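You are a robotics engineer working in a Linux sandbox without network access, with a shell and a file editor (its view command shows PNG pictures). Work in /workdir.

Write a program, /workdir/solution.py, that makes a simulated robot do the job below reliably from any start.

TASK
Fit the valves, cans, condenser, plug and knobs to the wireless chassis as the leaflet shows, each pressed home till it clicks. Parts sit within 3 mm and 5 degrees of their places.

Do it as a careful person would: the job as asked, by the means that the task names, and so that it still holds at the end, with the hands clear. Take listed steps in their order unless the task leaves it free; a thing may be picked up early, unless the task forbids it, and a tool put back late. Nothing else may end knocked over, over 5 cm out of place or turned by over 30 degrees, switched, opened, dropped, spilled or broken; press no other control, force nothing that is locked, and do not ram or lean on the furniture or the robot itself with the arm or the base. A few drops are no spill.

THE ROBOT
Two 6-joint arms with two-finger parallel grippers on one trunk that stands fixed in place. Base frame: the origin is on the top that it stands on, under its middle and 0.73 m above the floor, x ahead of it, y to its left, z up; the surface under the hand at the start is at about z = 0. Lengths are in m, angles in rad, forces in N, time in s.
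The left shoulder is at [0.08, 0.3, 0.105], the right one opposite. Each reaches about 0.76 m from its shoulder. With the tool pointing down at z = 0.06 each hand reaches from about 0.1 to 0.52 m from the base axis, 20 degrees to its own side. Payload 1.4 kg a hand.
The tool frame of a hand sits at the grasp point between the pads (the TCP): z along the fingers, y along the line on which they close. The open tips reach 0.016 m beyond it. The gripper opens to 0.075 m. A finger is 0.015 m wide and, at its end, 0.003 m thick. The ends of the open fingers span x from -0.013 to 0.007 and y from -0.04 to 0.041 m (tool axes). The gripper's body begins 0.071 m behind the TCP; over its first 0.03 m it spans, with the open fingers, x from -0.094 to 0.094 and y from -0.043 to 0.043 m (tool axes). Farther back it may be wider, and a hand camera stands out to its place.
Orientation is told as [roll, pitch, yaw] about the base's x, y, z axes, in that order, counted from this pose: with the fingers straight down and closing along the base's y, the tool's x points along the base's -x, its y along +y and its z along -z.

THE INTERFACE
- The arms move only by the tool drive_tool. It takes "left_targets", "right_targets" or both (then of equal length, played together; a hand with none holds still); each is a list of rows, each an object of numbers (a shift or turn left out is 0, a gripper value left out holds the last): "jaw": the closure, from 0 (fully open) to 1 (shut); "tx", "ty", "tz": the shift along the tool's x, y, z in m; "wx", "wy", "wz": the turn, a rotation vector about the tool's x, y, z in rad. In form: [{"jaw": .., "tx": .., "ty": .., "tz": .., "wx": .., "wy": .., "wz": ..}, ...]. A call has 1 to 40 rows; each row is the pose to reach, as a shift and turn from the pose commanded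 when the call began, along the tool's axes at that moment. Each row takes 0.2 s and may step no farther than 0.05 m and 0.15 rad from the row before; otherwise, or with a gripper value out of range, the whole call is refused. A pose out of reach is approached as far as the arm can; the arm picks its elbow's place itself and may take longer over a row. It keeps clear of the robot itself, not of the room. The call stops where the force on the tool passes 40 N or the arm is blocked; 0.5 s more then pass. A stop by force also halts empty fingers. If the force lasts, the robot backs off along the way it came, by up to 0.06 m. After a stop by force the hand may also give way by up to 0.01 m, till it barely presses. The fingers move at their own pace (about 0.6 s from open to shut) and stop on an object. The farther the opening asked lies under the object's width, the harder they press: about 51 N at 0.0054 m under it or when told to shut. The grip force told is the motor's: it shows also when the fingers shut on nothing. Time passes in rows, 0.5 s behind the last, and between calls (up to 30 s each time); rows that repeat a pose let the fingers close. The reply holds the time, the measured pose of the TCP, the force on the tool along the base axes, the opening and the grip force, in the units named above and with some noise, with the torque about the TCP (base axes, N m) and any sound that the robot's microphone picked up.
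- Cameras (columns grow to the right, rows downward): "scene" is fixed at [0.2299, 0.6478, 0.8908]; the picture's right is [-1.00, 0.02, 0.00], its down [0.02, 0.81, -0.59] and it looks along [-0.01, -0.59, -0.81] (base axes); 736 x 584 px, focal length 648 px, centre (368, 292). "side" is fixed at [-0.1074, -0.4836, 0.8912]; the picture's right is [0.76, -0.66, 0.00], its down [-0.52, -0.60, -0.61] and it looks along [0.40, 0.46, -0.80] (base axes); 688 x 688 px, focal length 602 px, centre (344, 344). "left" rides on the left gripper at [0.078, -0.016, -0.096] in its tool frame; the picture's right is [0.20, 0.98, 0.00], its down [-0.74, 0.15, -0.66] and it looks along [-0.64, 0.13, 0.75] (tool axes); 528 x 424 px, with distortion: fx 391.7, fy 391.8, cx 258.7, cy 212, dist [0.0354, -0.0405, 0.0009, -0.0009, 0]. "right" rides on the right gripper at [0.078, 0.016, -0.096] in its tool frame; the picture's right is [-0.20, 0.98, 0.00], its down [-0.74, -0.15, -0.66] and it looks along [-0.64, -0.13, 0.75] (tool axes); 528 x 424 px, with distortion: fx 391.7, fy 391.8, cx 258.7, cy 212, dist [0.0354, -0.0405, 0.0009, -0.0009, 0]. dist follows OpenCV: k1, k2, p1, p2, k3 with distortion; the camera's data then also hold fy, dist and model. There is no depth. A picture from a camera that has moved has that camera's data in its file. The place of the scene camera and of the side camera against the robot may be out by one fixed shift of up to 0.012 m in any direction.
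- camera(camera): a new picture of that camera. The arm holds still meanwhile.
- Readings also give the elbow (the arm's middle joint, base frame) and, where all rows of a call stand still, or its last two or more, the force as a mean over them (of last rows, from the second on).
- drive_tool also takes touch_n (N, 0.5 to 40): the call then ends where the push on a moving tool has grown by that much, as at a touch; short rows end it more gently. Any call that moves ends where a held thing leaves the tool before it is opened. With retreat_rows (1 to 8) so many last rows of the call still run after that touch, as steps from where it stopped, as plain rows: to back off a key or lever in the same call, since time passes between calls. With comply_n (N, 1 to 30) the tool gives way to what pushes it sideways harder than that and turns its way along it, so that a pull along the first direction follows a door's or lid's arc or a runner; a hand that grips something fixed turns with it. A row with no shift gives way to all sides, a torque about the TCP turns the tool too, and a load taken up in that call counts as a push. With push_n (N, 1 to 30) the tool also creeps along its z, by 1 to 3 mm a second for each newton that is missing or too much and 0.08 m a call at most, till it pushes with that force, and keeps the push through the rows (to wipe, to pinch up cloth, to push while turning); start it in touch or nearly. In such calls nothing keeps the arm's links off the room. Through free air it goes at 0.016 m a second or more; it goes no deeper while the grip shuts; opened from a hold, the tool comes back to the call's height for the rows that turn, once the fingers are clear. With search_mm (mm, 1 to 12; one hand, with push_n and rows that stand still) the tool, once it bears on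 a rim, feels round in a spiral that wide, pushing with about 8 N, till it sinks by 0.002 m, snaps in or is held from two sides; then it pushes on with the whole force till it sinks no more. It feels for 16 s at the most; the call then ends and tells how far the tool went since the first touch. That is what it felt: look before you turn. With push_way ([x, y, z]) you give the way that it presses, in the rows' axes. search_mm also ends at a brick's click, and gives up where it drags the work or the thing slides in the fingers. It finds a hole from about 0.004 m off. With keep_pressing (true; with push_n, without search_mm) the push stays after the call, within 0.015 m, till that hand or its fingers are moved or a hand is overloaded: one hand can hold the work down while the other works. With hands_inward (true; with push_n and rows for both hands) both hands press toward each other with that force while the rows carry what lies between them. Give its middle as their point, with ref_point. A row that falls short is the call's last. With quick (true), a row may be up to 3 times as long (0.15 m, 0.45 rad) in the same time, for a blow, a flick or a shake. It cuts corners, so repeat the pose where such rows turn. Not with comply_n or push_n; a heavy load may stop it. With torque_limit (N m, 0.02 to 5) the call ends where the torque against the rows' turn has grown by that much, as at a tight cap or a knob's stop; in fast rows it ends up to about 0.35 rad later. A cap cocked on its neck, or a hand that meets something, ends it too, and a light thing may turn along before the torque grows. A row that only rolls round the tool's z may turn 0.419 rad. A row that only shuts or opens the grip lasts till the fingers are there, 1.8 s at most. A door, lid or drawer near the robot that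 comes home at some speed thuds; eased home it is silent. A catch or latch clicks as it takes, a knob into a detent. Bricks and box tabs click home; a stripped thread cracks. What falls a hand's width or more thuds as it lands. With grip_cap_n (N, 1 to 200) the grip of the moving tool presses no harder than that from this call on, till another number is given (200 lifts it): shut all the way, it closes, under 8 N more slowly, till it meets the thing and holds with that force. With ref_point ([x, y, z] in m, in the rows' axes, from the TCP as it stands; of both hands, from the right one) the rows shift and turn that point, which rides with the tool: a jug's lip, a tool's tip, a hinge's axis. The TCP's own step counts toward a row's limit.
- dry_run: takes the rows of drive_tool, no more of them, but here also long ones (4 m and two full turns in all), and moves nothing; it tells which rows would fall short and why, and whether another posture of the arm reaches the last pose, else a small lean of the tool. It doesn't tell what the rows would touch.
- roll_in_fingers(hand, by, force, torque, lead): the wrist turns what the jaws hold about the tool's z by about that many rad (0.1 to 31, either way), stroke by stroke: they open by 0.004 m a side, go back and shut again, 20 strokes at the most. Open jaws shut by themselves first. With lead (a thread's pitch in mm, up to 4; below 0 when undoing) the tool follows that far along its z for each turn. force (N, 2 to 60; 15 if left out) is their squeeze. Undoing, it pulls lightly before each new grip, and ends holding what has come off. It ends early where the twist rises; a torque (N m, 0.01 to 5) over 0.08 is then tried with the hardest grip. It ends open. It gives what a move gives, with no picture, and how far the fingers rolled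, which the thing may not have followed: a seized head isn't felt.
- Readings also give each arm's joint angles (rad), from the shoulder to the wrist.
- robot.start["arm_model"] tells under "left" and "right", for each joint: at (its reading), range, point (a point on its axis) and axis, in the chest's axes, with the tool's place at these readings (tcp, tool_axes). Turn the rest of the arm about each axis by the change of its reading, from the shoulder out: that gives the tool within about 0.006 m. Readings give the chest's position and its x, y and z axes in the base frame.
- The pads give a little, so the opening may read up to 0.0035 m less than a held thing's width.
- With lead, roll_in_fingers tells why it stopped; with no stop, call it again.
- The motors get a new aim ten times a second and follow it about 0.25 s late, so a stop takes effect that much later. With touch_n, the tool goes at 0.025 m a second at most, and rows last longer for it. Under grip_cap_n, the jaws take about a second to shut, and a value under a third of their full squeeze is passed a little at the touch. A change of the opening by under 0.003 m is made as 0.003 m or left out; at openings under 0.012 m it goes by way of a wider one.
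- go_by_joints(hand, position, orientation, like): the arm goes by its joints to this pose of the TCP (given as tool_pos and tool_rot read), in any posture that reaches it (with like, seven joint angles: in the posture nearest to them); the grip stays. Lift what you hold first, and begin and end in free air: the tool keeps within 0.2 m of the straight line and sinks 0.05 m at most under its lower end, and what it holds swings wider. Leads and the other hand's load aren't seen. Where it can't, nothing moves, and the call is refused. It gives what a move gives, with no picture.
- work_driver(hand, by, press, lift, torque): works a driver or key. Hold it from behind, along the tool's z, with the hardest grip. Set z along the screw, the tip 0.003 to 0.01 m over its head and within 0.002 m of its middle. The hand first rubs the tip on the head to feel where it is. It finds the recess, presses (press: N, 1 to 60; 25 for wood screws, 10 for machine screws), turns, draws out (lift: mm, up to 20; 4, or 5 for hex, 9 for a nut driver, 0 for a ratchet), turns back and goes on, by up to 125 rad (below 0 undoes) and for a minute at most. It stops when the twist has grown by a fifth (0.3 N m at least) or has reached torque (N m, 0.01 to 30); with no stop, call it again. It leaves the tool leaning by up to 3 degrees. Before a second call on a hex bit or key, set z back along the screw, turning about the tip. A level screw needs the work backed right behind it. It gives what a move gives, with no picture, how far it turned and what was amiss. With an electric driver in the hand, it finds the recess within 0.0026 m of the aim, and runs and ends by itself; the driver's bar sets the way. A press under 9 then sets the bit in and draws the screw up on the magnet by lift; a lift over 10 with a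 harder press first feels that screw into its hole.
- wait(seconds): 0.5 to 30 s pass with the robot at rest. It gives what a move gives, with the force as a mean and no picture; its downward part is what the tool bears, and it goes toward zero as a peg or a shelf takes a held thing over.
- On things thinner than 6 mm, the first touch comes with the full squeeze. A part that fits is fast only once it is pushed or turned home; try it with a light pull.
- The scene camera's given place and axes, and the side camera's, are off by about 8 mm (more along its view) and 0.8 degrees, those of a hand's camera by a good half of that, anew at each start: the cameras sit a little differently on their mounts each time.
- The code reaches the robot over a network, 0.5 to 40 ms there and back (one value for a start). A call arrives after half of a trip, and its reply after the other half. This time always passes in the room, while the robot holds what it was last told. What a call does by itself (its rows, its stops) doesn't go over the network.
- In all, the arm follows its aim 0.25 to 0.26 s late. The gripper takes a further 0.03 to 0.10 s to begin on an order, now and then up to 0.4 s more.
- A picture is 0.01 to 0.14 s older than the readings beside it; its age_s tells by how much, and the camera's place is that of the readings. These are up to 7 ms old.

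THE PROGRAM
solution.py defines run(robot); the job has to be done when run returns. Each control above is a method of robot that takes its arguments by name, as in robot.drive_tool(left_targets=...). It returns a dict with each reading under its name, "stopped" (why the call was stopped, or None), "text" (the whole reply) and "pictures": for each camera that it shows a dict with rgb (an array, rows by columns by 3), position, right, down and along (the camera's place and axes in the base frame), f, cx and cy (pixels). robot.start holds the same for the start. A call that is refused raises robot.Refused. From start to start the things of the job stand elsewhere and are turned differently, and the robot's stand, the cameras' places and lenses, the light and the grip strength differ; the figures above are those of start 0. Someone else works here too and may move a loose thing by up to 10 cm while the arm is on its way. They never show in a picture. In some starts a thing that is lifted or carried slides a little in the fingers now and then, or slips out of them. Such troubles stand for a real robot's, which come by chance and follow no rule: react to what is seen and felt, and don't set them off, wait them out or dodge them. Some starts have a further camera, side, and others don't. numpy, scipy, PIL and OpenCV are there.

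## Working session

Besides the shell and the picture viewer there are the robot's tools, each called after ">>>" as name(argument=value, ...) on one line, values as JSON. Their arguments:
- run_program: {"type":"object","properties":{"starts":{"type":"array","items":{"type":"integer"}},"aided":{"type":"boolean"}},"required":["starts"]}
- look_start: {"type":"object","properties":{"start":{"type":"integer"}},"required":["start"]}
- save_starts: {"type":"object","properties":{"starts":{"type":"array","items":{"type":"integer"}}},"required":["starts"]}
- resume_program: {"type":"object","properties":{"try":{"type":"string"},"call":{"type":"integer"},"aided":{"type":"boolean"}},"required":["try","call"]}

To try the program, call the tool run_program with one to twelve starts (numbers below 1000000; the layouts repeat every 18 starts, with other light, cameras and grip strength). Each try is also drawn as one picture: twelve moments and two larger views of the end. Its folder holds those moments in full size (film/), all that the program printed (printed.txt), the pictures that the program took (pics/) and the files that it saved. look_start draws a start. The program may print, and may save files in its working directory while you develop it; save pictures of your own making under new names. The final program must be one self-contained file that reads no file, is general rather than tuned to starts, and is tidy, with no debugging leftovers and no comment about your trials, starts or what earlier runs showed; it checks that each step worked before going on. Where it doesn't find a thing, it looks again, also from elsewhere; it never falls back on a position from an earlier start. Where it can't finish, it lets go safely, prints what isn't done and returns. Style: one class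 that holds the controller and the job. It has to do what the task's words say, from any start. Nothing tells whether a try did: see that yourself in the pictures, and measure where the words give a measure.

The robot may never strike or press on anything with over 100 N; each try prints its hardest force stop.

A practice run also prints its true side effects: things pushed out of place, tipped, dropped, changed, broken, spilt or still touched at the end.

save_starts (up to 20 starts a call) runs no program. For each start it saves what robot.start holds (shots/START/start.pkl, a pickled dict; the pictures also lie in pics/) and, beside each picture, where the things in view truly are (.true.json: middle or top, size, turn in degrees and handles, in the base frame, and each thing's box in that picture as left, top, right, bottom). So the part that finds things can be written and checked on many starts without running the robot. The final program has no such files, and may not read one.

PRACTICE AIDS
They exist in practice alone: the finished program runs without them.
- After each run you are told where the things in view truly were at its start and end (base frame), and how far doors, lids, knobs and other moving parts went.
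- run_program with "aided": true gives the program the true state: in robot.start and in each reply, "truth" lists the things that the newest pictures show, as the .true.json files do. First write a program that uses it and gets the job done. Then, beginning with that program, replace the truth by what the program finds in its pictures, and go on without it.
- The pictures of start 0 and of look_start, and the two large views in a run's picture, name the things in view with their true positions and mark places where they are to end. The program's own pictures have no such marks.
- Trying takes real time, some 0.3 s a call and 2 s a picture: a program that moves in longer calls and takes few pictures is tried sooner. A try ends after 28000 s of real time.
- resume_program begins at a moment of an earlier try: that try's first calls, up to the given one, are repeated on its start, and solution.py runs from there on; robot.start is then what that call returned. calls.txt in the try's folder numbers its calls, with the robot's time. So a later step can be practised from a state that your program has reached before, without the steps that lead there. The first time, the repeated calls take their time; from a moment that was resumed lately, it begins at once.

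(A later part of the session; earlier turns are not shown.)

```bash
cd /workdir; cat src/f_job.py
```

```text
    # ---- Handling parts ----

    def opening_for(self, hand, part, tool, width):
        """As wide an opening as there is room for beside a part, on the way to a grip or from it."""
        stand_offs, other = np.arange(0.002, 0.0095, 0.001), OTHER[hand]
        path = tool @ shift(z=-np.arange(0, 0.05, 0.006))
        fingers = place_balls(path[:, None], finger_balls(width + 2 * stand_offs, FINE_MARKS))
        to_other = gap_to_gripper(place_balls(inverse(self.tool(other)), fingers), np.array(self.arms[other].opening), 0)
        gaps = np.minimum(self.gap_to_things(fingers, self.things(but=[part])), to_other).min(0)
        return min(width + 2 * stand_offs[gaps > np.minimum(gaps[0], stand_offs) - 0.0005].max(), FULL_OPENING)

    def see_loose(self, view, part, pose):
        spread = (0.0025, 0.0025, 0.0025, 0.05, 0.05, 1e-4 if part.shape.round else 0.05)
        return self.see_part(view, part, pose, pose @ shift(z=part.shape.length / 2), spread, SEEN)

    def take(self, hand, part, tool, width):
        """Brings the open hand to a grip, looking at the part on the way, and closes it."""
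        arm, grip, seen = self.arms[hand], inverse(part.pose) @ tool, part.pose
        self.set_jaws(hand, self.opening_for(hand, part, tool, width))
        self.approach(hand, tool @ shift(z=-APPROACH), [-tool[:3, 2], UP])
        for back in (0.032, 0.01):
            view = self.look(hand)
            seen = self.see_loose(view, part, seen)
            if self.tell_ends(part, [view], seen):
                raise Trouble("the can is the other way round")
            self.settle(hand, seen @ grip @ shift(z=-back - 0.022), 0.002)
            self.slide(hand, seen @ grip @ shift(z=-back))
            self.settle(hand, seen @ grip @ shift(z=-back), 0.0012, free=back > 0.02)
        self.slide(hand, seen @ grip, 0.004)
        self.settle(hand, seen @ grip, 0.0012, 2, free=False)
        miss = to_vector(inverse(seen @ grip) @ self.tool(hand))
        if miss[2] < -0.005:
            raise Trouble(f"the fingers didn't get round the {part.name}")
        self.set_jaws(hand, 0)
        if not -0.007 < arm.opening - width < 0.004:
            raise Trouble(f"the grip on the {part.name} is wrong")
        if part.hand:
            self.arms[part.hand].part = None
        part.hand, arm.part, arm.grip = hand, part, grip @ from_vector(miss * (1, 0, 1, 0, 1, 0))
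        self.note(self.reply)

    def let_go(self, hand, part):
        arm = self.arms[hand]
        if part.hand == hand:
            part.hand = arm.part = None
        self.set_jaws(hand, self.opening_for(hand, part, self.tool(hand), arm.opening + 0.0015))

    def check_grip(self, hand, view=None, depth=SEEN):
        """Sees how the part sits in the fingers. Tells how far it is from where it was thought to be."""
        arm, view = self.arms[hand], view or self.look(hand)
        part, tool = arm.part, self.tool(hand)
        slips = [np.r_[far * unit(-tool[2, :3] * (1, 0, 1)), 0, swing, 0] for far in (0.006, 0.012) for swing in (0, -0.3, 0.3)]
        seen = self.see_part(view, part, part.pose, tool, (0.003, 0.001, 0.003, 0.02, 0.1, 0.02), depth, slips)
        slid = norm(place(seen, part_balls(part.shape)[:, :3]) - place(part.pose, part_balls(part.shape)[:, :3])).max()
        part.pose, arm.grip = seen, inverse(seen) @ tool
        if self.tell_ends(part, [view], seen):
            raise Trouble("the can is the other way round")
        return slid

    def pick(self, part, plan):
        if not np.isfinite(plan.cost):
            raise Trouble(f"there is no way to grip the {part.name}")
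        self.park(OTHER[plan.hand])
        part.tried.append((plan.hand, plan.tool))
        self.take(plan.hand, part, plan.tool, plan.width)
        self.slide(plan.hand, shift(z=LIFT) @ self.tool(plan.hand))
        self.back_out(plan.hand)
        self.check_grip(plan.hand)

    def pass_on(self, part, passing):
        """Gives a part to the other hand, unless it has slid on the way."""
        giver, taker = part.hand, OTHER[part.hand]
        self.park(taker)
        self.travel(giver, self.joints_for(giver, passing.pose @ self.arms[giver].grip)[0])
        if self.check_grip(giver) < 0.003:
            self.take(taker, part, part.pose @ passing.second, passing.width)
            self.let_go(giver, part)
            self.slide(giver, self.tool(giver) @ shift(z=-APPROACH))
            self.back_out(giver)
            self.park(giver)
            self.check_grip(taker)

    def set_aside(self, part, count=8000):
        """Stands or lays the held part on a free patch of the table."""
        hand, arm, shape = part.hand, self.arms[part.hand], part.shape
        middles = self.random.uniform((0.13, -0.44, 0.005), (0.48, 0.44, 0.005), (count, 3))
        poses = shift(*middles.T) @ turn("z", self.random.uniform(0, 2 * np.pi, count))
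        poses = poses @ self.random.choice(stances_of(shape), count) @ self.random.choice(spins_of(shape, 24), count)
        poses = shift(z=-place(poses, part_balls(shape)[:, :3])[..., 2].min(-1)) @ poses
        things, rise = self.things(), np.round(poses[:, 2, 2])
        free = [gap_to(each.shape.bounds, place(inverse(each.pose), middles)) for each in [*things, *self.stands.values(), self.pole]]
        free = np.min(free + [self.gap_to_clutter(np.c_[middles, np.zeros(count)][:, None])], 0)
        costs = 3 * tightness(free - np.maximum(shape.length / 2 * (rise == 0), 0.02), 0.04, 0.005) + 1 - rise
        costs += 6 * ((rise != 0) & (not shape.round) | (rise < 0) & ("valve" in part.name))
        paths = shift(z=[0, 0.006, 0.02, LIFT]) @ (poses @ arm.grip)[:, None]
        best = self.path_costs(hand, paths, np.full(count, arm.opening), things, costs, 1)
        if not np.isfinite(best.costs[0]):
            raise Trouble(f"there is no room to put the {part.name} down")
        self.park(OTHER[hand])
        pose = poses[best.index[0]]
        self.approach(hand, shift(z=0.025) @ pose @ arm.grip, [UP])
        self.check_grip(hand)
        self.slide(hand, shift(z=0.005) @ pose @ arm.grip)
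        self.lower(hand, pose, 0.003, -0.006)
        self.let_go(hand, part)
        part.pose = pose
        self.back_out(hand)

    def move_aside(self, part):
        self.pick(part, self.plan(part))
        self.set_aside(part)

    def shove_clear(self, part, shove):
        """Brings the shut fingertips down behind a part or onto it, and moves it along with them."""
        hand, middle = shove.hand, shift(z=part.shape.length / 2)
        part.shoves += 1
        part.tried.append((hand, shove.tool))
        self.park(OTHER[hand])
        self.set_jaws(hand, 0.001)
        self.approach(hand, shift(z=LIFT) @ shove.tool, [UP, -shove.tool[:3, 2]])
        seen = self.see_loose(self.look(hand), part, part.pose)
        tool = shift(*(seen @ middle - part.pose @ middle)[:3, 3]) @ shove.tool
        for height in (0.03, 0.01):
            self.slide(hand, shift(z=height) @ tool)
            self.settle(hand, shift(z=height) @ tool)
        for share in np.linspace(0, 1, 4):
            self.slide(hand, shift(*share * shove.stroke) @ tool, 0.002)
        part.pose = shift(*shove.way) @ part.pose
        self.slide(hand, shift(z=0.03) @ self.tool(hand), 0.004)
        self.back_out(hand)

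    # ---- Putting parts in ----

    def see_seat(self, hand, seat, depth):
        """Where the hand's camera shows a seat; it also checks the grip."""
        view = self.look(hand)
        self.check_grip(hand, view, depth)
        return self.see_chassis(view) @ seat, view

    def lower(self, hand, goal, start, end):
        """Lowers the held part over a pose in short steps between two heights, till it rests on something."""
        arm = self.arms[hand]
        self.settle(hand, shift(z=start) @ goal @ arm.grip, 0.0006, 5)
        for height in np.arange(start - 0.003, end, -0.003):
            self.nudge(hand, self.steps_to(hand, shift(z=height) @ goal @ arm.grip))
            if (inverse(goal) @ arm.part.pose)[2, 3] > height + 0.004:
                break

    def feel_rim(self, hand, seat, step):
        """Rests the held part on the rim of its place, whose height then tells how far it is from the camera.

        Tells whether the part stayed on that rim.
        """
        arm, part = self.arms[hand], self.arms[hand].part
        goal, view = self.see_seat(hand, seat, SEEN)
        aside = unit(np.cross(UP, goal[:3, 3] - view.camera[:3, 3]))
        spots = shift(*np.outer(aside, (0.005, -0.005))) @ goal
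        fingers = place_balls(shift(z=step.rim) @ spots @ arm.grip, finger_balls(arm.opening, FINE_MARKS))
        spot = spots[self.gap_to_things(fingers, self.things()).argmax()]
        self.lower(hand, spot, step.rim + 0.005, step.rim - 0.008)
        self.nudge(hand, force=TOUCH)
        goal, view = self.see_seat(hand, seat, SEEN)
        stayed, ray = abs((part.pose - goal)[:3, 3] @ aside) > 0.003, unit(part.pose[:3, 3] - view.camera[:3, 3])
        for _ in range(2 * stayed):
            farther = (step.rim - (inverse(goal) @ part.pose)[2, 3]) / (ray @ goal[:3, 2])
            part.pose = shift(*np.clip(farther, -0.007, 0.007) * ray) @ part.pose
            self.check_grip(hand, view, FELT)
        self.nudge(hand)
        self.slide(hand, shift(z=step.rim + 0.006) @ goal @ arm.grip, 0.004)
        return stayed

    def see_seated(self, view, part, goal, height):
        """How a part stands against its seat, given that its foot is over that seat's middle at about this height."""
        guess = goal @ shift(z=height) @ along((inverse(goal) @ part.pose)[:3, 2])
        spread = (0.0004, 0.0004, 0.0015, 0.04, 0.04, 1e-4 if part.shape.round else 0.04)
        return inverse(goal) @ self.see_part(view, part, guess, guess, spread, GUESSED)

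    def set_upright(self, hand, seat, step):
        """Sets the held part upright about its foot. Tells whether that foot seems to be in its place."""
        for last in (False, False, False, True):
            goal, view = self.see_seat(hand, seat, FELT)
            part = self.arms[hand].part
            miss = (inverse(goal) @ part.pose)[:3, 3]
            if miss[2] > step.rest or norm(miss[:2]) > 0.004:
                return False
            stance = self.see_seated(view, part, goal, miss[2])
            if last or norm(stance[:2, 2]) < 0.025:
                return True
            foot = goal @ origin_of(stance)
            tool = foot @ inverse(along(stance[:3, 2])) @ inverse(foot) @ self.tool(hand)
            for _ in range(2):
                self.nudge(hand, self.steps_to(hand, tool), TOUCH)

    def force_till_heard(self, hand, forces):
        """Presses the held part down, or pulls it, harder and harder till it clicks or pops. That jerk may stop the arm."""
        clicks = self.clicks
        try:
            for force in forces:
                if self.clicks == clicks:
                    self.nudge(hand, force=force)
            self.nudge(hand)
        except Trouble:
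            if self.clicks == clicks:
                raise

    def line_up(self, hand, seat, step):
        """Brings the held part over its seat. Tells how well its distance from the camera is then known."""
        arm = self.arms[hand]
        for height in sorted({step.clear + 0.008, step.rim + 0.008}, reverse=True):
            goal, _ = self.see_seat(hand, seat, SEEN)
            above = max((inverse(goal) @ arm.part.pose)[2, 3], height)
            self.settle(hand, shift(z=above) @ goal @ arm.grip, 0.0015, 3)
            self.slide(hand, shift(z=height) @ goal @ arm.grip)
            self.settle(hand, shift(z=height) @ goal @ arm.grip, 0.001, 3)
        return FELT if step.flat and self.feel_rim(hand, seat, step) else SEEN

    def press_home(self, hand, seat, step, goal):
        """Lowers the held part toward that pose and, if it enters its place, presses it till it clicks."""
        part, clicks = self.arms[hand].part, self.clicks
        self.lower(hand, goal, step.rim + 0.003, -0.002)
        self.nudge(hand, force=TOUCH)
        if self.set_upright(hand, seat, step) and self.clicks == clicks:
            self.force_till_heard(hand, PRESSES)
        if self.clicks > clicks:
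            view = self.look(hand)
            stance = self.see_seated(view, part, self.see_chassis(view) @ seat, 0)
            if norm(stance[:2, 2]) > CROOKED:
                self.force_till_heard(hand, PULLS)

    def put_in(self, part, step, tool):
        """Lines the held part up with its seat and presses it home. One that misses or sits crooked is put in anew."""
        hand, arm, clicks = part.hand, self.arms[part.hand], self.clicks
        seat = inverse(self.chassis.pose) @ tool @ inverse(arm.grip)
        part.tried.append((hand, tool))
        self.park(OTHER[hand])
        self.travel(hand, self.joints_for(hand, self.way_out(hand, shift(z=step.clear + 0.015) @ tool, [UP]))[0])
        depth = self.line_up(hand, seat, step)
        for offset in (0, 0, 0, 0.0017, -0.0017, 0):
            goal, view = self.see_seat(hand, seat, depth)
            away = unit((goal[:3, 3] - view.camera[:3, 3]) * (1, 1, 0))
            try:
                self.press_home(hand, seat, step, shift(*offset * away) @ goal)
            except Trouble:
                if self.clicks <= clicks:
                    raise
            if self.clicks > clicks:
                self.leave(hand, part, step)
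                return
            self.nudge(hand)
            self.slide(hand, shift(z=step.rim + 0.006) @ goal @ arm.grip, 0.004)
        raise Trouble(f"the {part.name} didn't click")

    def leave(self, hand, part, step):
        """Lets go of a part that is home, and counts it to the chassis from now on."""
        try:
            self.let_go(hand, part)
        finally:
            self.chassis.shape = with_part(self.chassis.shape, part.shape, step.seat)
            self.parts = [other for other in self.parts if other is not part]
            self.undone = [other for other in self.undone if other is not step]
        self.back_out(hand)

    # ---- The job ----

    def clear_way(self, part):
        """Lifts off a loose part that hinders the fingers at this one, or shoves this one clear, if that helps much."""
        choices = [(self.least_pick_cost(part) - 2, None)]
        if choices[0][0] > 0:
            choices += [(self.least_pick_cost(part, [other]) + self.least_pick_cost(other), functools.partial(self.move_aside, other))
                        for other in self.things(but=[part, *self.fixtures.values()])
                        if norm(other.pose[:3, 3] - part.pose[:3, 3]) < 0.15]
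            choices += [(shove.cost + 1 + 5 * part.shoves, functools.partial(self.shove_clear, part, shove))
                        for shove in self.shoves_of(part)]
        work = min(choices, key=lambda each: each[0])[1]
        if work:
            work()
        return work is not None

    def work_on(self, step):
        """One try at a step of the leaflet."""
        part = min((part for part in self.parts if part.name == step.name),
                   key=lambda part: (not part.hand, part.pose is None, len(part.tried)))
        if self.chassis_doubted:
            self.find_chassis_again(OTHER[part.hand or "right"])
        part.setbacks = part.setbacks + 1 if part.hand else 0
        for other in self.parts:
            if other.hand and (other is not part or part.setbacks > 2):
                self.set_aside(other)
        if not part.hand:
            if part.pose is not None:
                self.inspect(part)
            for other in [part, *self.parts]:
                if other.pose is None and (other is part or other.last_seen is not None):
                    self.seek(other)
                    return
            plan = self.plan(part, step)
            if plan.cost > ASIDE_COST and self.clear_way(part):
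                return
            self.pick(part, plan)
        for _ in range(4):
            plan = self.plan(part, step)
            if plan.put is not None:
                self.put_in(part, step, plan.put)
                return
            if not plan.passing:
                break
            self.pass_on(part, plan.passing)
        self.set_aside(part)

    def recover(self):
        """Notes what has been dropped, and draws both hands out into free air."""
        self.note(self.robot.wait(seconds=1))
        for hand, arm in sorted(self.arms.items(), key=lambda each: bool(each[1].part)):
            self.reset_aim(hand)
            if arm.part and arm.opening < 0.004:
                self.lose(arm.part)
            if not arm.part and self.reply[hand + "_finger_force"] > 5:
                self.set_jaws(hand, arm.opening + 0.01)
            self.back_out(hand)

    def attempt(self, work, *arguments):
        try:
            work(*arguments)
        except (Trouble, ValueError, self.robot.Refused) as trouble:
            print(f"Trouble: {trouble}.")
            if work != self.recover:
                self.attempt(self.recover)

    def wake(self):
        for hand in SIDES:
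            self.reset_aim(hand)
            self.slide(hand, shift(-0.03, 0, 0.06) @ self.tool(hand) @ turn("y", -0.25), 0.02)

    def do_job(self):
        self.attempt(self.wake)
        for _ in range(3):
            if self.clutter is None:
                self.attempt(self.survey_table)
        for step in 2 * STEPS if self.clutter is not None else ():
            for _ in range(ATTEMPTS):
                if any(step is other for other in self.undone) and self.reply["time_s"] < PATIENCE:
                    self.attempt(self.work_on, step)
        for part in 3 * self.parts:
            if part.hand:
                self.attempt(self.set_aside, part)
        for hand in SIDES:
            self.attempt(self.park, hand)
        print("Not fitted: " + ", ".join(step.name for step in self.undone) if self.undone else "All parts are fitted.")
```

```bash
cd /workdir; cat src/a_base.py
```

```text
"""Fits the cans, condenser, valves, plug and knobs to the wireless chassis, in the leaflet's order.

The chassis is a known shape, so each hand camera is calibrated on it, together with its arm. Parts
are found by colour and outline in several views. A lying part is passed from one hand to the other
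to bring it upright. It is lined up with its place by eye, and pressed till it clicks.
"""
import functools
import itertools
import re
from types import SimpleNamespace as Record

import cv2
import numpy as np
from scipy import ndimage
from scipy.optimize import least_squares
from scipy.sparse.csgraph import dijkstra
from scipy.spatial import ConvexHull
from scipy.spatial.distance import cdist
from scipy.spatial.transform import Rotation

MM = 0.001
SIDES = {"left": 1, "right": -1}
OTHER = {"left": "right", "right": "left"}
CORNERS = np.array(list(itertools.product((-1, 1), repeat=3)))


# ---- Poses are 4 x 4 matrices; these helpers take whole arrays of them ----

def shift(x=0.0, y=0.0, z=0.0):
    offset = np.stack(np.broadcast_arrays(x, y, z), -1)
    pose = np.tile(np.eye(4), offset.shape[:-1] + (1, 1))
    pose[..., :3, 3] = offset
    return pose


def turn(axis, angle):
    i, j = {"x": (1, 2), "y": (2, 0), "z": (0, 1)}[axis]
    pose = np.tile(np.eye(4), np.shape(angle) + (1, 1))
    pose[..., i, i] = pose[..., j, j] = np.cos(angle)
    pose[..., j, i] = np.sin(angle)
    pose[..., i, j] = -np.sin(angle)
    return pose


def inverse(pose):
    result = np.zeros_like(pose)
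    result[..., :3, :3] = np.swapaxes(pose[..., :3, :3], -1, -2)
    result[..., :3, 3:] = -result[..., :3, :3] @ pose[..., :3, 3:]
    result[..., 3, 3] = 1
    return result


def place(pose, points):
    return points @ np.swapaxes(pose[..., :3, :3], -1, -2) + pose[..., None, :3, 3]


def from_vector(vector):
    """The pose given by a shift and a rotation vector."""
    pose = shift(*np.moveaxis(vector[..., :3], -1, 0))
    pose[..., :3, :3] = Rotation.from_rotvec(vector[..., 3:]).as_matrix()
    return pose


def to_vector(pose):
    return np.concatenate([pose[..., :3, 3], Rotation.from_matrix(pose[..., :3, :3]).as_rotvec()], -1)


def along(axis):
    """A turn that takes z to this axis by the shortest way."""
    heading = np.arctan2(axis[..., 1], axis[..., 0])
    return turn("z", heading) @ turn("y", np.arccos(np.clip(axis[..., 2], -1, 1))) @ turn("z", -heading)


def origin_of(pose):
    return shift(*np.moveaxis(pose[..., :3, 3], -1, 0))


def on_table(pose):
    return shift(*pose[:2, 3]) @ turn("z", np.arctan2(pose[1, 0], pose[0, 0]))


def camera_pose(picture):
    pose = shift(*picture["position"])
    pose[:3, :3] = Rotation.from_matrix(np.c_[picture["right"], picture["down"], picture["along"]]).as_matrix()
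    return pose


def tool_reading(reply, hand):
    pose = shift(*reply[hand + "_tool_pos"])
    pose[:3, :3] = Rotation.from_euler("xyz", reply[hand + "_tool_rot"]).as_matrix()
    return pose @ turn("y", np.pi)


def grid(*axes):
    return [values.ravel() for values in np.meshgrid(*axes, indexing="ij")]


def norm(vectors):
    return np.linalg.norm(vectors, axis=-1)


def unit(vectors):
    return vectors / (norm(vectors)[..., None] + 1e-12)


def circle_of(count):
    return np.arange(count) * 2 * np.pi / count


# ---- The arms. Joints: swing, shoulder, elbow, wrist pitch, wrist yaw, roll ----

DOWN, UP = turn("y", np.pi), np.array([0, 0, 1.0])
UPPER_ARM, FOREARM, FOREARM_BEND, WRIST_LINK = 0.264, 0.25224, 0.24017, 0.0741
SHOULDER = np.array([0.02, 0.105])
WRIST_TO_TCP = shift(0.044, 0, 0.1662)
JOINT_LOW = np.array([-2.4, -1.53, 0.035, -1.536, -1.536, -2.059])
JOINT_HIGH = np.array([2.4, 2.059, 3.054, 1.536, 1.536, 2.059])
FRICTION = np.array([7, 5.7, 6.5, 11.5, 11, 10]) * 1e-3  # rad by which a joint stops short
LOAD_FRICTION = np.array([0, 2.15, 2, 5, 6, 0]) * 1e-3   # and more for each N m that it bears
SCATTER = np.array([1.6, 2.1, 2.6, 3, 1.8, 1.8]) * 1e-3  # rad by which that varies
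PLAY = np.array([3, 0.3, 0.5, 1, 1.3, 1.4]) * 1e-3       # rad by which a link trails its motor
STIFFNESS = np.array([80, 80, 80, 10, 10, 10.0])         # N m / rad
LEAD_LIMITS = np.array([0.165] * 3 + [0.195] * 3)        # rad by which an aim may lead before the arm counts as blocked
JOINT_REACH = np.array([0.42, 0.42, 0.4, 0.26, 0.19, 0.13])  # m that the gripper goes for a rad, at most
ERROR_SPREAD = np.array([16, 12, 12, 45, 30, 40, 4, 4, 5, 6, 5, 5, 4, 4, 4, 8, 15, 6]) * 1e-3
JOINT_SETS = np.array(list(itertools.product((0, 1), repeat=6)))
SIGHTING_POINT = shift(z=0.12)
BERTH, FAR = 0.02, 0.035                                 # the gap kept in free air; gaps are told up to FAR


def arm_base(hand):
    return shift(0.06, 0.3 * SIDES[hand], 0)


def rest_posture(hand):
    return np.array([0.45 * SIDES[hand], -0.3, 1.35, 1.3, 0, 0])


def arm_frames(joints):
    """Frames of the upper arm, forearm, wrist link and tool, counted from the arm's base."""
    swing, shoulder, elbow, pitch, yaw, roll = np.moveaxis(joints, -1, 0)
    upper = turn("z", swing) @ shift(SHOULDER[0], 0, SHOULDER[1]) @ turn("y", shoulder)
    fore = upper @ shift(z=UPPER_ARM) @ turn("y", elbow - FOREARM_BEND)
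    wrist = fore @ shift(z=FOREARM) @ turn("y", pitch + FOREARM_BEND) @ shift(z=WRIST_LINK)
    return upper, fore, wrist, wrist @ turn("x", -yaw) @ turn("z", roll) @ WRIST_TO_TCP


def probed(joints):
    """These joints, and then with each one turned a hundredth of a mrad farther."""
    return joints[..., None, :] + 1e-5 * np.eye(7, 6, -1)


def loads_on(joints):
    """The torque that each joint bears from the arm's weight."""
    _, fore, wrist, tool = arm_frames(probed(joints))
    energy = (9.8 * fore + 6.9 * wrist + 9.8 * tool @ shift(-0.03, 0, -0.11))[..., 2, 3]
    return (energy[..., 1:] - energy[..., :1]) / 1e-5


def solve_joints(tool):
    """Joints for a tool pose counted from the arm's base, and their distance from any limit."""
    wrist = tool @ inverse(WRIST_TO_TCP)
    swing = np.arctan2(wrist[..., 1, 3], wrist[..., 0, 3])
    wrist = turn("z", -swing) @ wrist
    yaw = np.arcsin(np.clip(wrist[..., 1, 2], -1, 1))
    lean = np.pi + np.arctan2(-wrist[..., 0, 2], -wrist[..., 2, 2])
    rolled = turn("x", yaw) @ turn("y", -lean) @ wrist
    out = wrist[..., 0, 3] - WRIST_LINK * np.sin(lean) - SHOULDER[0]
    up = wrist[..., 2, 3] - WRIST_LINK * np.cos(lean) - SHOULDER[1]
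    stretch = (out ** 2 + up ** 2 - UPPER_ARM ** 2 - FOREARM ** 2) / (2 * UPPER_ARM * FOREARM)
    bend = np.arccos(np.clip(stretch, -1, 1))
    shoulder = np.arctan2(out, up) - np.arctan2(FOREARM * np.sin(bend), UPPER_ARM + FOREARM * np.cos(bend))
    elbow = bend + FOREARM_BEND
    joints = np.stack([swing, shoulder, elbow, lean - shoulder - elbow, yaw,
                       np.arctan2(rolled[..., 1, 0], rolled[..., 0, 0])], -1)
    margin = np.minimum(joints - JOINT_LOW, JOINT_HIGH - joints).min(-1)
    return joints, np.minimum(margin, (bend - 0.35) / 2)


# ---- Shapes: convex pieces, each of one colour, and edges drawn on them. Sizes are given in mm ----

# Logarithms of a tone's red and blue against its green and of its lightness, then how far its
# strength, hue and lightness stray.
COLOURS = {
    "table": (-0.055, -0.05, -0.55, 0.012, 0.012, 0.2), "wood": (0.116, -0.168, -0.47, 0.032, 0.013, 0.2),
    "deck": (0, -0.015, -0.45, 0.025, 0.013, 0.28), "paper": (0.01, -0.015, -0.2, 0.025, 0.013, 0.2),
    "steel": (0.01, -0.01, -0.4, 0.05, 0.014, 0.28), "glass": (0, -0.003, -0.43, 0.027, 0.013, 0.15),
    "grey": (0, 0.023, -0.5, 0.022, 0.013, 0.17), "black": (0.04, -0.015, -0.92, 0.05, 0.028, 0.2),
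    "cream": (0.031, -0.09, -0.2, 0.032, 0.015, 0.16), "gold": (0.113, -0.45, -0.55, 0.085, 0.028, 0.2),
    "copper": (0.19, -0.214, -0.64, 0.065, 0.022, 0.19), "brown": (0.2, -0.11, -0.88, 0.085, 0.03, 0.25),
    "red": (0.47, -0.042, -0.6, 0.09, 0.035, 0.2), "green": (-0.33, -0.2, -0.62, 0.11, 0.035, 0.2),
    "blue": (-0.2, 0.25, -0.56, 0.08, 0.03, 0.2), "other": (0.1, -0.1, -0.6, 0.25, 0.2, 0.4),
}


def turned(profile, at=(0, 0), sides=32):
    """The corners of a piece of revolution, from its (radius, height) pairs."""
    angle = circle_of(sides)
    return MM * np.vstack([np.c_[at[0] + radius * np.cos(angle), at[1] + radius * np.sin(angle),
                                 np.full(sides, height)] for radius, height in profile])


def block(xs, ys, zs):
    return MM * np.array(list(itertools.product(xs, ys, zs)), float)


def bevelled(halves, bevel, height):
    """The corners of a block with bevelled edges, its middle at that height."""
    return MM * (np.vstack([CORNERS * (halves - bevel * (1 - axis)) for axis in np.eye(3)]) + height * UP)


def ring_edge(radius, height, at=(0, 0), count=40):
    """Points on an edge, each with the edge's direction."""
    angle = circle_of(count)
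    return np.c_[turned([(radius, height)], at, count), -np.sin(angle), np.cos(angle), np.zeros(count)]


def flat_edge(xs, ys, height, spacing):
    edges, corners = [], np.array([(xs[i], ys[j], height) for i, j in ((0, 0), (1, 0), (1, 1), (0, 1))], float)
    for start, end in zip(corners, np.roll(corners, -1, 0)):
        count = max(2, round(norm(end - start) / spacing))
        share = (np.arange(count)[:, None] + 0.8) / (count + 0.6)
        edges.append(np.c_[MM * (start + share * (end - start)), np.tile(unit(end - start), (count, 1))])
    return np.vstack(edges)


def piece(colour, corners, fillet=0, outlined=True):
    """Its faces tell what it hides; its box or cylinder, with rounded edges, tells what it touches."""
    low, high = corners.min(0), corners.max(0)
    faces = ConvexHull(corners[::2] if len(corners) >= 64 else corners).equations
    faces = faces[np.unique(np.round(faces * [20, 20, 20, 1000]), axis=0, return_index=True)[1]]
    return Record(colour=list(COLOURS).index(colour), corners=corners, faces=faces, outlined=outlined,
                  round=len(corners) > 8 and np.ptp((high - low)[:2]) < MM,
                  centre=(low + high) / 2, half=(high - low) / 2, fillet=fillet * MM)


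def make_shape(pieces, edges=(), **facts):
    corners = np.vstack([each.corners for each in pieces])
    low, high = corners.min(0), corners.max(0)
    facts.setdefault("round", False)
    return Record(pieces=pieces, edges=np.vstack(edges) if len(edges) else np.zeros((0, 6)),
                  bounds=Record(centre=(low + high) / 2, half=(high - low) / 2, round=False, fillet=0), **facts)


def with_part(shape, part_shape, pose):
    """A shape with a part fixed on it."""
    added = [piece(list(COLOURS)[each.colour], place(pose, each.corners), each.fillet / MM, outlined=False)
             for each in part_shape.pieces]
    return make_shape(shape.pieces + added, [shape.edges])


def gap_to(solid, points):
    """How far points lie outside a piece's box or cylinder."""
    offset = np.abs(points - solid.centre)
    if solid.round:
        beyond = np.stack([np.hypot(offset[..., 0], offset[..., 1]), offset[..., 2]], -1) - solid.half[1:]
    else:
        beyond = offset - solid.half
    beyond += solid.fillet
    return norm(np.maximum(beyond, 0)) + np.minimum(beyond.max(-1), 0) - solid.fillet


def valve_shape(radius, length, base, bulb):
    dome = [(radius * np.cos(angle), length - radius * (1 - np.sin(angle))) for angle in np.radians([0, 40, 72, 89])]
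    return make_shape([piece(base, turned([(11.2, 0), (12.9, 1.7), (12.9, 20)])),
                       piece(bulb, turned([(12, 20), (radius, 32.2)] + dome), fillet=0.8 * radius)],
                      length=length * MM, round=True, sides=[[(12.9, 0), (12.9, 20), (12.9, 22), (radius, 32.2)] + dome])


def knob_shape(radius, cap, colour):
    side = [(radius, 0), (radius, 16.6), (radius - 3, 19.8)]
    return make_shape([piece(colour, turned(side), fillet=2), piece("gold", turned([(cap, 17), (cap, 20.3)]), outlined=False)],
                      [ring_edge(cap, 20.1, count=24), ring_edge(*side[1]), ring_edge(*side[2])],
                      length=20 * MM, round=True, sides=[side])


def chassis_shape():
    pieces = [piece("deck", block((-150, 150), (-95, 95), (35, 40)), outlined=False),
              piece("black", block((-150, 150), (-95, 95), (0, 36)), outlined=False),
              piece("black", block((75.3, 139.7), (46.6, 81.4), (40, 80))),
              piece("copper", block((91.5, 123.5), (39, 89), (48, 72))),
              piece("copper", block((98.2, 131.8), (-72.8, -55.2), (40, 50.7))),
              piece("steel", turned([(18.7, 40), (18.7, 50.7)], (25, 63)))]
    edges = [flat_edge((-149.4, 149.4), (-94.6, 94.6), 40, 4.5), ring_edge(15.3, 50.7, (25, 63)),
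             flat_edge((92.2, 122.8), (57.7, 70.3), 80, 2.5),
             ring_edge(1.9, 50.7, (107.5, -64), 8), ring_edge(1.9, 50.7, (122.5, -64), 8)]
    for x in (-120, -60, 0, 60, 120):
        pieces.append(piece("brown", turned([(17.5, 40), (17.5, 50.9)], (x, 0))))
        edges += [ring_edge(13.1, 50.9, (x, 0)), flat_edge((x - 15, x + 15), (-26, -20), 40, 2.5)]
    for x in (-115, -45):
        pieces += [piece("copper", turned([(15.9, 40), (15.9, 44.4)], (x, 63))),
                   piece("copper", turned([(6.5, 44.4), (6.5, 75.4)], (x, 63), 16))]
        pieces += [piece("copper", turned([(7, z - 2.5), (9, z), (7, z + 2.5)], (x, 63), 16)) for z in (56.6, 70.6)]
    for x in (-110, -35, 40):
        pieces += [piece("gold", turned([(6.9, 40), (6.9, 45.8)], (x, -64), 16)),
                   piece("steel", turned([(2.9, 45.8), (2.9, 58.5)], (x, -64), 12))]
    return make_shape(pieces, edges)


def board_shape(half_width, fittings, edges=()):
    board = piece("wood", block((-half_width, half_width), (-110, 110), (0, 10)), outlined=False)
    return make_shape([board] + fittings, [flat_edge((-half_width, half_width), (-110, 110), 10, 4.5), *edges])


HOLDERS = [(-42, -75), (42, -75), (0, 0), (-42, 75), (42, 75)]
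FIXTURES = {
    "chassis": chassis_shape(),
    "valve board": board_shape(80, [piece("wood", turned([(18, 10), (18, 19)], at)) for at in HOLDERS],
                               [ring_edge(14, 19, at) for at in HOLDERS]),
    "knob board": board_shape(95, [piece("copper", block((43.2, 76.8), (-8.8, 8.8), (10, 20.7)))]),
    "leaflet": make_shape([piece("paper", block((-211, 211), (0, 303), (-4, 0)), outlined=False),
                           piece("paper", np.vstack([block((-211, 211), (0, 303), [-4]), block((-211, 211), [100], [-175])]),
                                 outlined=False)], [flat_edge((-211, 211), (3, 303), 0, 6)]),
}
LEAFLET_SLOPE = np.radians(60)
LEAFLET_FOOT = make_shape([piece("paper", block((-211, 211), (5, 40), (-4, 0)))])
ARM_FOOT = make_shape([piece("black", block((-36, 36), (-100, 100), (0, 45)), fillet=10),
                       piece("black", turned([(47, 0), (47, 138)]), fillet=10)])
CAMERA_POLE = make_shape([piece("black", turned([(52, 0), (52, 92)])), piece("black", turned([(24, 92), (24, 900)]))])

# sides: the (half width, height) pairs that the fingers meet, closing along the part's y and, if that differs, its x.
SHAPES = {
    "can": make_shape([piece("steel", turned([(19, 0), (19, 50), (17, 52)]))],
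                      [ring_edge(16.2, 0), ring_edge(19, 50, count=80), ring_edge(17, 52, count=80), ring_edge(3.9, 52, count=20)],
                      length=52 * MM, round=True, sides=[[(19, 0), (19, 50), (17, 52)]]),
    "condenser": make_shape([piece("steel", turned([(14, 0), (15, 1), (15, 13.8)])),
                             piece("blue", turned([(15.1, 13.8), (15.1, 55.7)])),
                             piece("steel", turned([(15, 55.7), (15, 58.3), (13.6, 60)]))],
                            [ring_edge(15, 58.3, count=64), ring_edge(13.6, 60, count=64)],
                            length=60 * MM, round=True, sides=[[(15, 0), (15, 58.3), (13.6, 60)]]),
    "red valve": valve_shape(16, 78, "black", "red"),
    "gold valve": valve_shape(17, 86, "black", "gold"),
    "grey valve": valve_shape(15, 68, "black", "grey"),
    "slim glass valve": valve_shape(14.5, 88, "cream", "glass"),
    "fat glass valve": valve_shape(20, 80, "green", "glass"),
    "plug": make_shape([piece("black", bevelled((6.7, 13.8, 9.8), 1, 20))]
                       + [piece("gold", turned([(1.2, 0), (1.9, 1.5), (1.9, 10)], (0, y), 12)) for y in (-7.5, 7.5)],
                       length=30 * MM, sides=[[(0, 9), (half, 10), (half, 30)] for half in (14, 7)]),
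    "brown knob": knob_shape(13.5, 5.7, "brown"),
    "cream knob": knob_shape(19, 8.4, "cream"),
}

# How far over its seat a part's foot rests at most once it has entered, rests on the rim if it misses,
# and clears all of its place; and whether that rim is flat.
COIL, RING, SOCKET, SPINDLE = (3.3, 4.8, 36, False), (8, 11.2, 11.2, False), (9.3, 10, 10, True), (9, 12.8, 12.8, True)

# The leaflet's steps: the part, where its foot ends on the chassis, and what takes it.
STEPS = [Record(name=name, seat=shift(*MM * np.array(foot)) @ turn("z", np.pi / 2), rest=MM * rest, rim=MM * rim,
                clear=MM * clear, flat=flat) for name, foot, (rest, rim, clear, flat) in (
    ("can", (-115, 63, 40), COIL), ("can", (-45, 63, 40), COIL),
    ("condenser", (25, 63, 40), RING),
    ("red valve", (-120, 0, 42), SOCKET), ("gold valve", (-60, 0, 42), SOCKET), ("grey valve", (0, 0, 42), SOCKET),
    ("slim glass valve", (60, 0, 42), SOCKET), ("fat glass valve", (120, 0, 42), SOCKET),
    ("plug", (115, -64, 41), SOCKET),
    ("brown knob", (-110, -64, 46), SPINDLE), ("cream knob", (-35, -64, 46), SPINDLE),
    ("brown knob", (40, -64, 46), SPINDLE))]

# ---- The gripper, in the tool's frame, and the arm's links ----

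FULL_OPENING = 0.075
# Sections of a finger: (z, back x, front x, thickness).
FINGER = MM * np.array([(-68, -94, 18, 26), (-56, -93, 17, 26), (-47, -66, 15, 21), (-36, -48, 13, 16.5),
                        (-15, -29, 9, 9.5), (0, -17, 7, 6), (15.5, -4, 4, 3)])


def finger_section(z):
    return [np.interp(z, FINGER[:, 0], FINGER[:, column]) for column in (1, 2, 3)]


def finger_marks(heights, spacing):
    """Points over both fingers, closer together toward the tips: x, side, whether outside, thickness, z."""
    marks = []
    for z in MM * np.array(heights):
        back, front, thick = finger_section(z)
        xs = np.linspace(back, front, 2 + int((front - back) / MM / (spacing if z > -12 * MM else 2 * spacing)))
        marks += [(x, side, outside, thick, z) for x in xs for outside in (0, 1) for side in (-1, 1)]
    return np.array(marks).T


FINE_MARKS = finger_marks([15.5, 10, 4, -3, -11, -20, -30, -42, -56], 10)
COARSE_MARKS = finger_marks([15.5, 0, -18, -38, -56], 20)


def finger_balls(opening, marks=COARSE_MARKS, swept=0.0):
    """The fingers at each opening, as balls of no size; their outsides lie farther out by what they sweep."""
    x, side, outside, thick, z = marks
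    y = side * (np.asarray(opening)[..., None] / 2 + outside * (thick + swept))
    return np.stack(np.broadcast_arrays(x, y, z, 0.0), -1)


def finger_pieces(opening):
    return [piece("black", np.array([(x, side * (opening / 2 + y), z) for z, back, front, thick in FINGER[k:k + 2]
                                     for x in (back, front) for y in (0, thick)]))
            for side in (-1, 1) for k in range(len(FINGER) - 1)]


def palm_balls(hand):
    """Balls (x, y, z, radius) that fill the palm, its motors and the camera on its rod."""
    aside = -17 * SIDES[hand]
    balls = [(x, y, -73, 15) for x in np.linspace(-82, 6, 6) for y in np.linspace(-31, 31, 4)]
    balls += [(-44, 0, z, 32) for z in (-105, -130, -155, -175)] + [(-82, y, -98, 16) for y in (-20, 0, 20)]
    balls += [(x, aside * (x + 20) / 105, -112, 9) for x in (0, 15, 30, 45, 60)] + [(86, aside, -106, 21)]
    return MM * np.array(balls, float)


PALM = [piece("black", corners, fillet) for corners, fillet in (
    (block((-97, 21), (-46, 46), (-88, -57)), 4), (turned([(33, -205), (33, -80)], (-44, 0)), 0),
    (block((-20, 105), (-34, 34), (-126, -88)), 10))]


def gap_to_gripper(balls, opening, swept):
    """The least gap between each set of balls, given in the tool's frame, and the gripper."""
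    x, y, z, radius = np.moveaxis(balls, -1, 0)
    back, front, thick = finger_section(z)
    aside = np.abs(y) - opening[..., None] / 2
    beyond = np.stack([np.maximum(0.75 * (back - x), x - front), np.maximum(-aside, aside - thick - swept),
                       np.maximum(z - FINGER[-1, 0], FINGER[0, 0] - z)], -1)
    gaps = norm(np.maximum(beyond, 0)) + np.minimum(beyond.max(-1), 0)
    return (np.min([gaps] + [gap_to(each, balls[..., :3]) for each in PALM], 0) - radius).min(-1)


def part_balls(shape):
    return np.array([(*corner, 0) for each in shape.pieces for corner in each.corners[::4 if each.round else 1]])


def place_balls(pose, balls):
    centres = place(pose, balls[..., :3])
    return np.concatenate([centres, np.broadcast_to(balls[..., 3:], centres.shape[:-1] + (1,))], -1)


def gap_between(balls, others):
    """The least gap between two sets of balls, for each of a row of postures."""
    apart = balls[..., :3] @ np.swapaxes(-2 * others[..., :3], -1, -2)
    apart += (balls[..., :3] ** 2).sum(-1)[..., None] + (others[..., :3] ** 2).sum(-1)[..., None, :]
    return (np.sqrt(np.maximum(apart, 0)) - balls[..., 3:] - others[..., None, :, 3]).min((-1, -2))


# Balls that fill the upper arm, forearm and wrist link, in their own frames.
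LINK_BALLS = [MM * np.array(balls, float) for balls in (
    [(0, 0, z, 38) for z in range(0, 240, 34)] + [(0, 0, 264, 50)],
    [(x, 0, z, 36) for x, z in ((35, 25), (55, 55), (45, 90), (36, 125), (26, 160), (16, 195), (8, 225))]
    + [(0, y, 252, 36) for y in (-15, 15)],
    [(-x, 0, z, 38) for x, z in ((55, -5), (72, -5), (55, -25))])]
```

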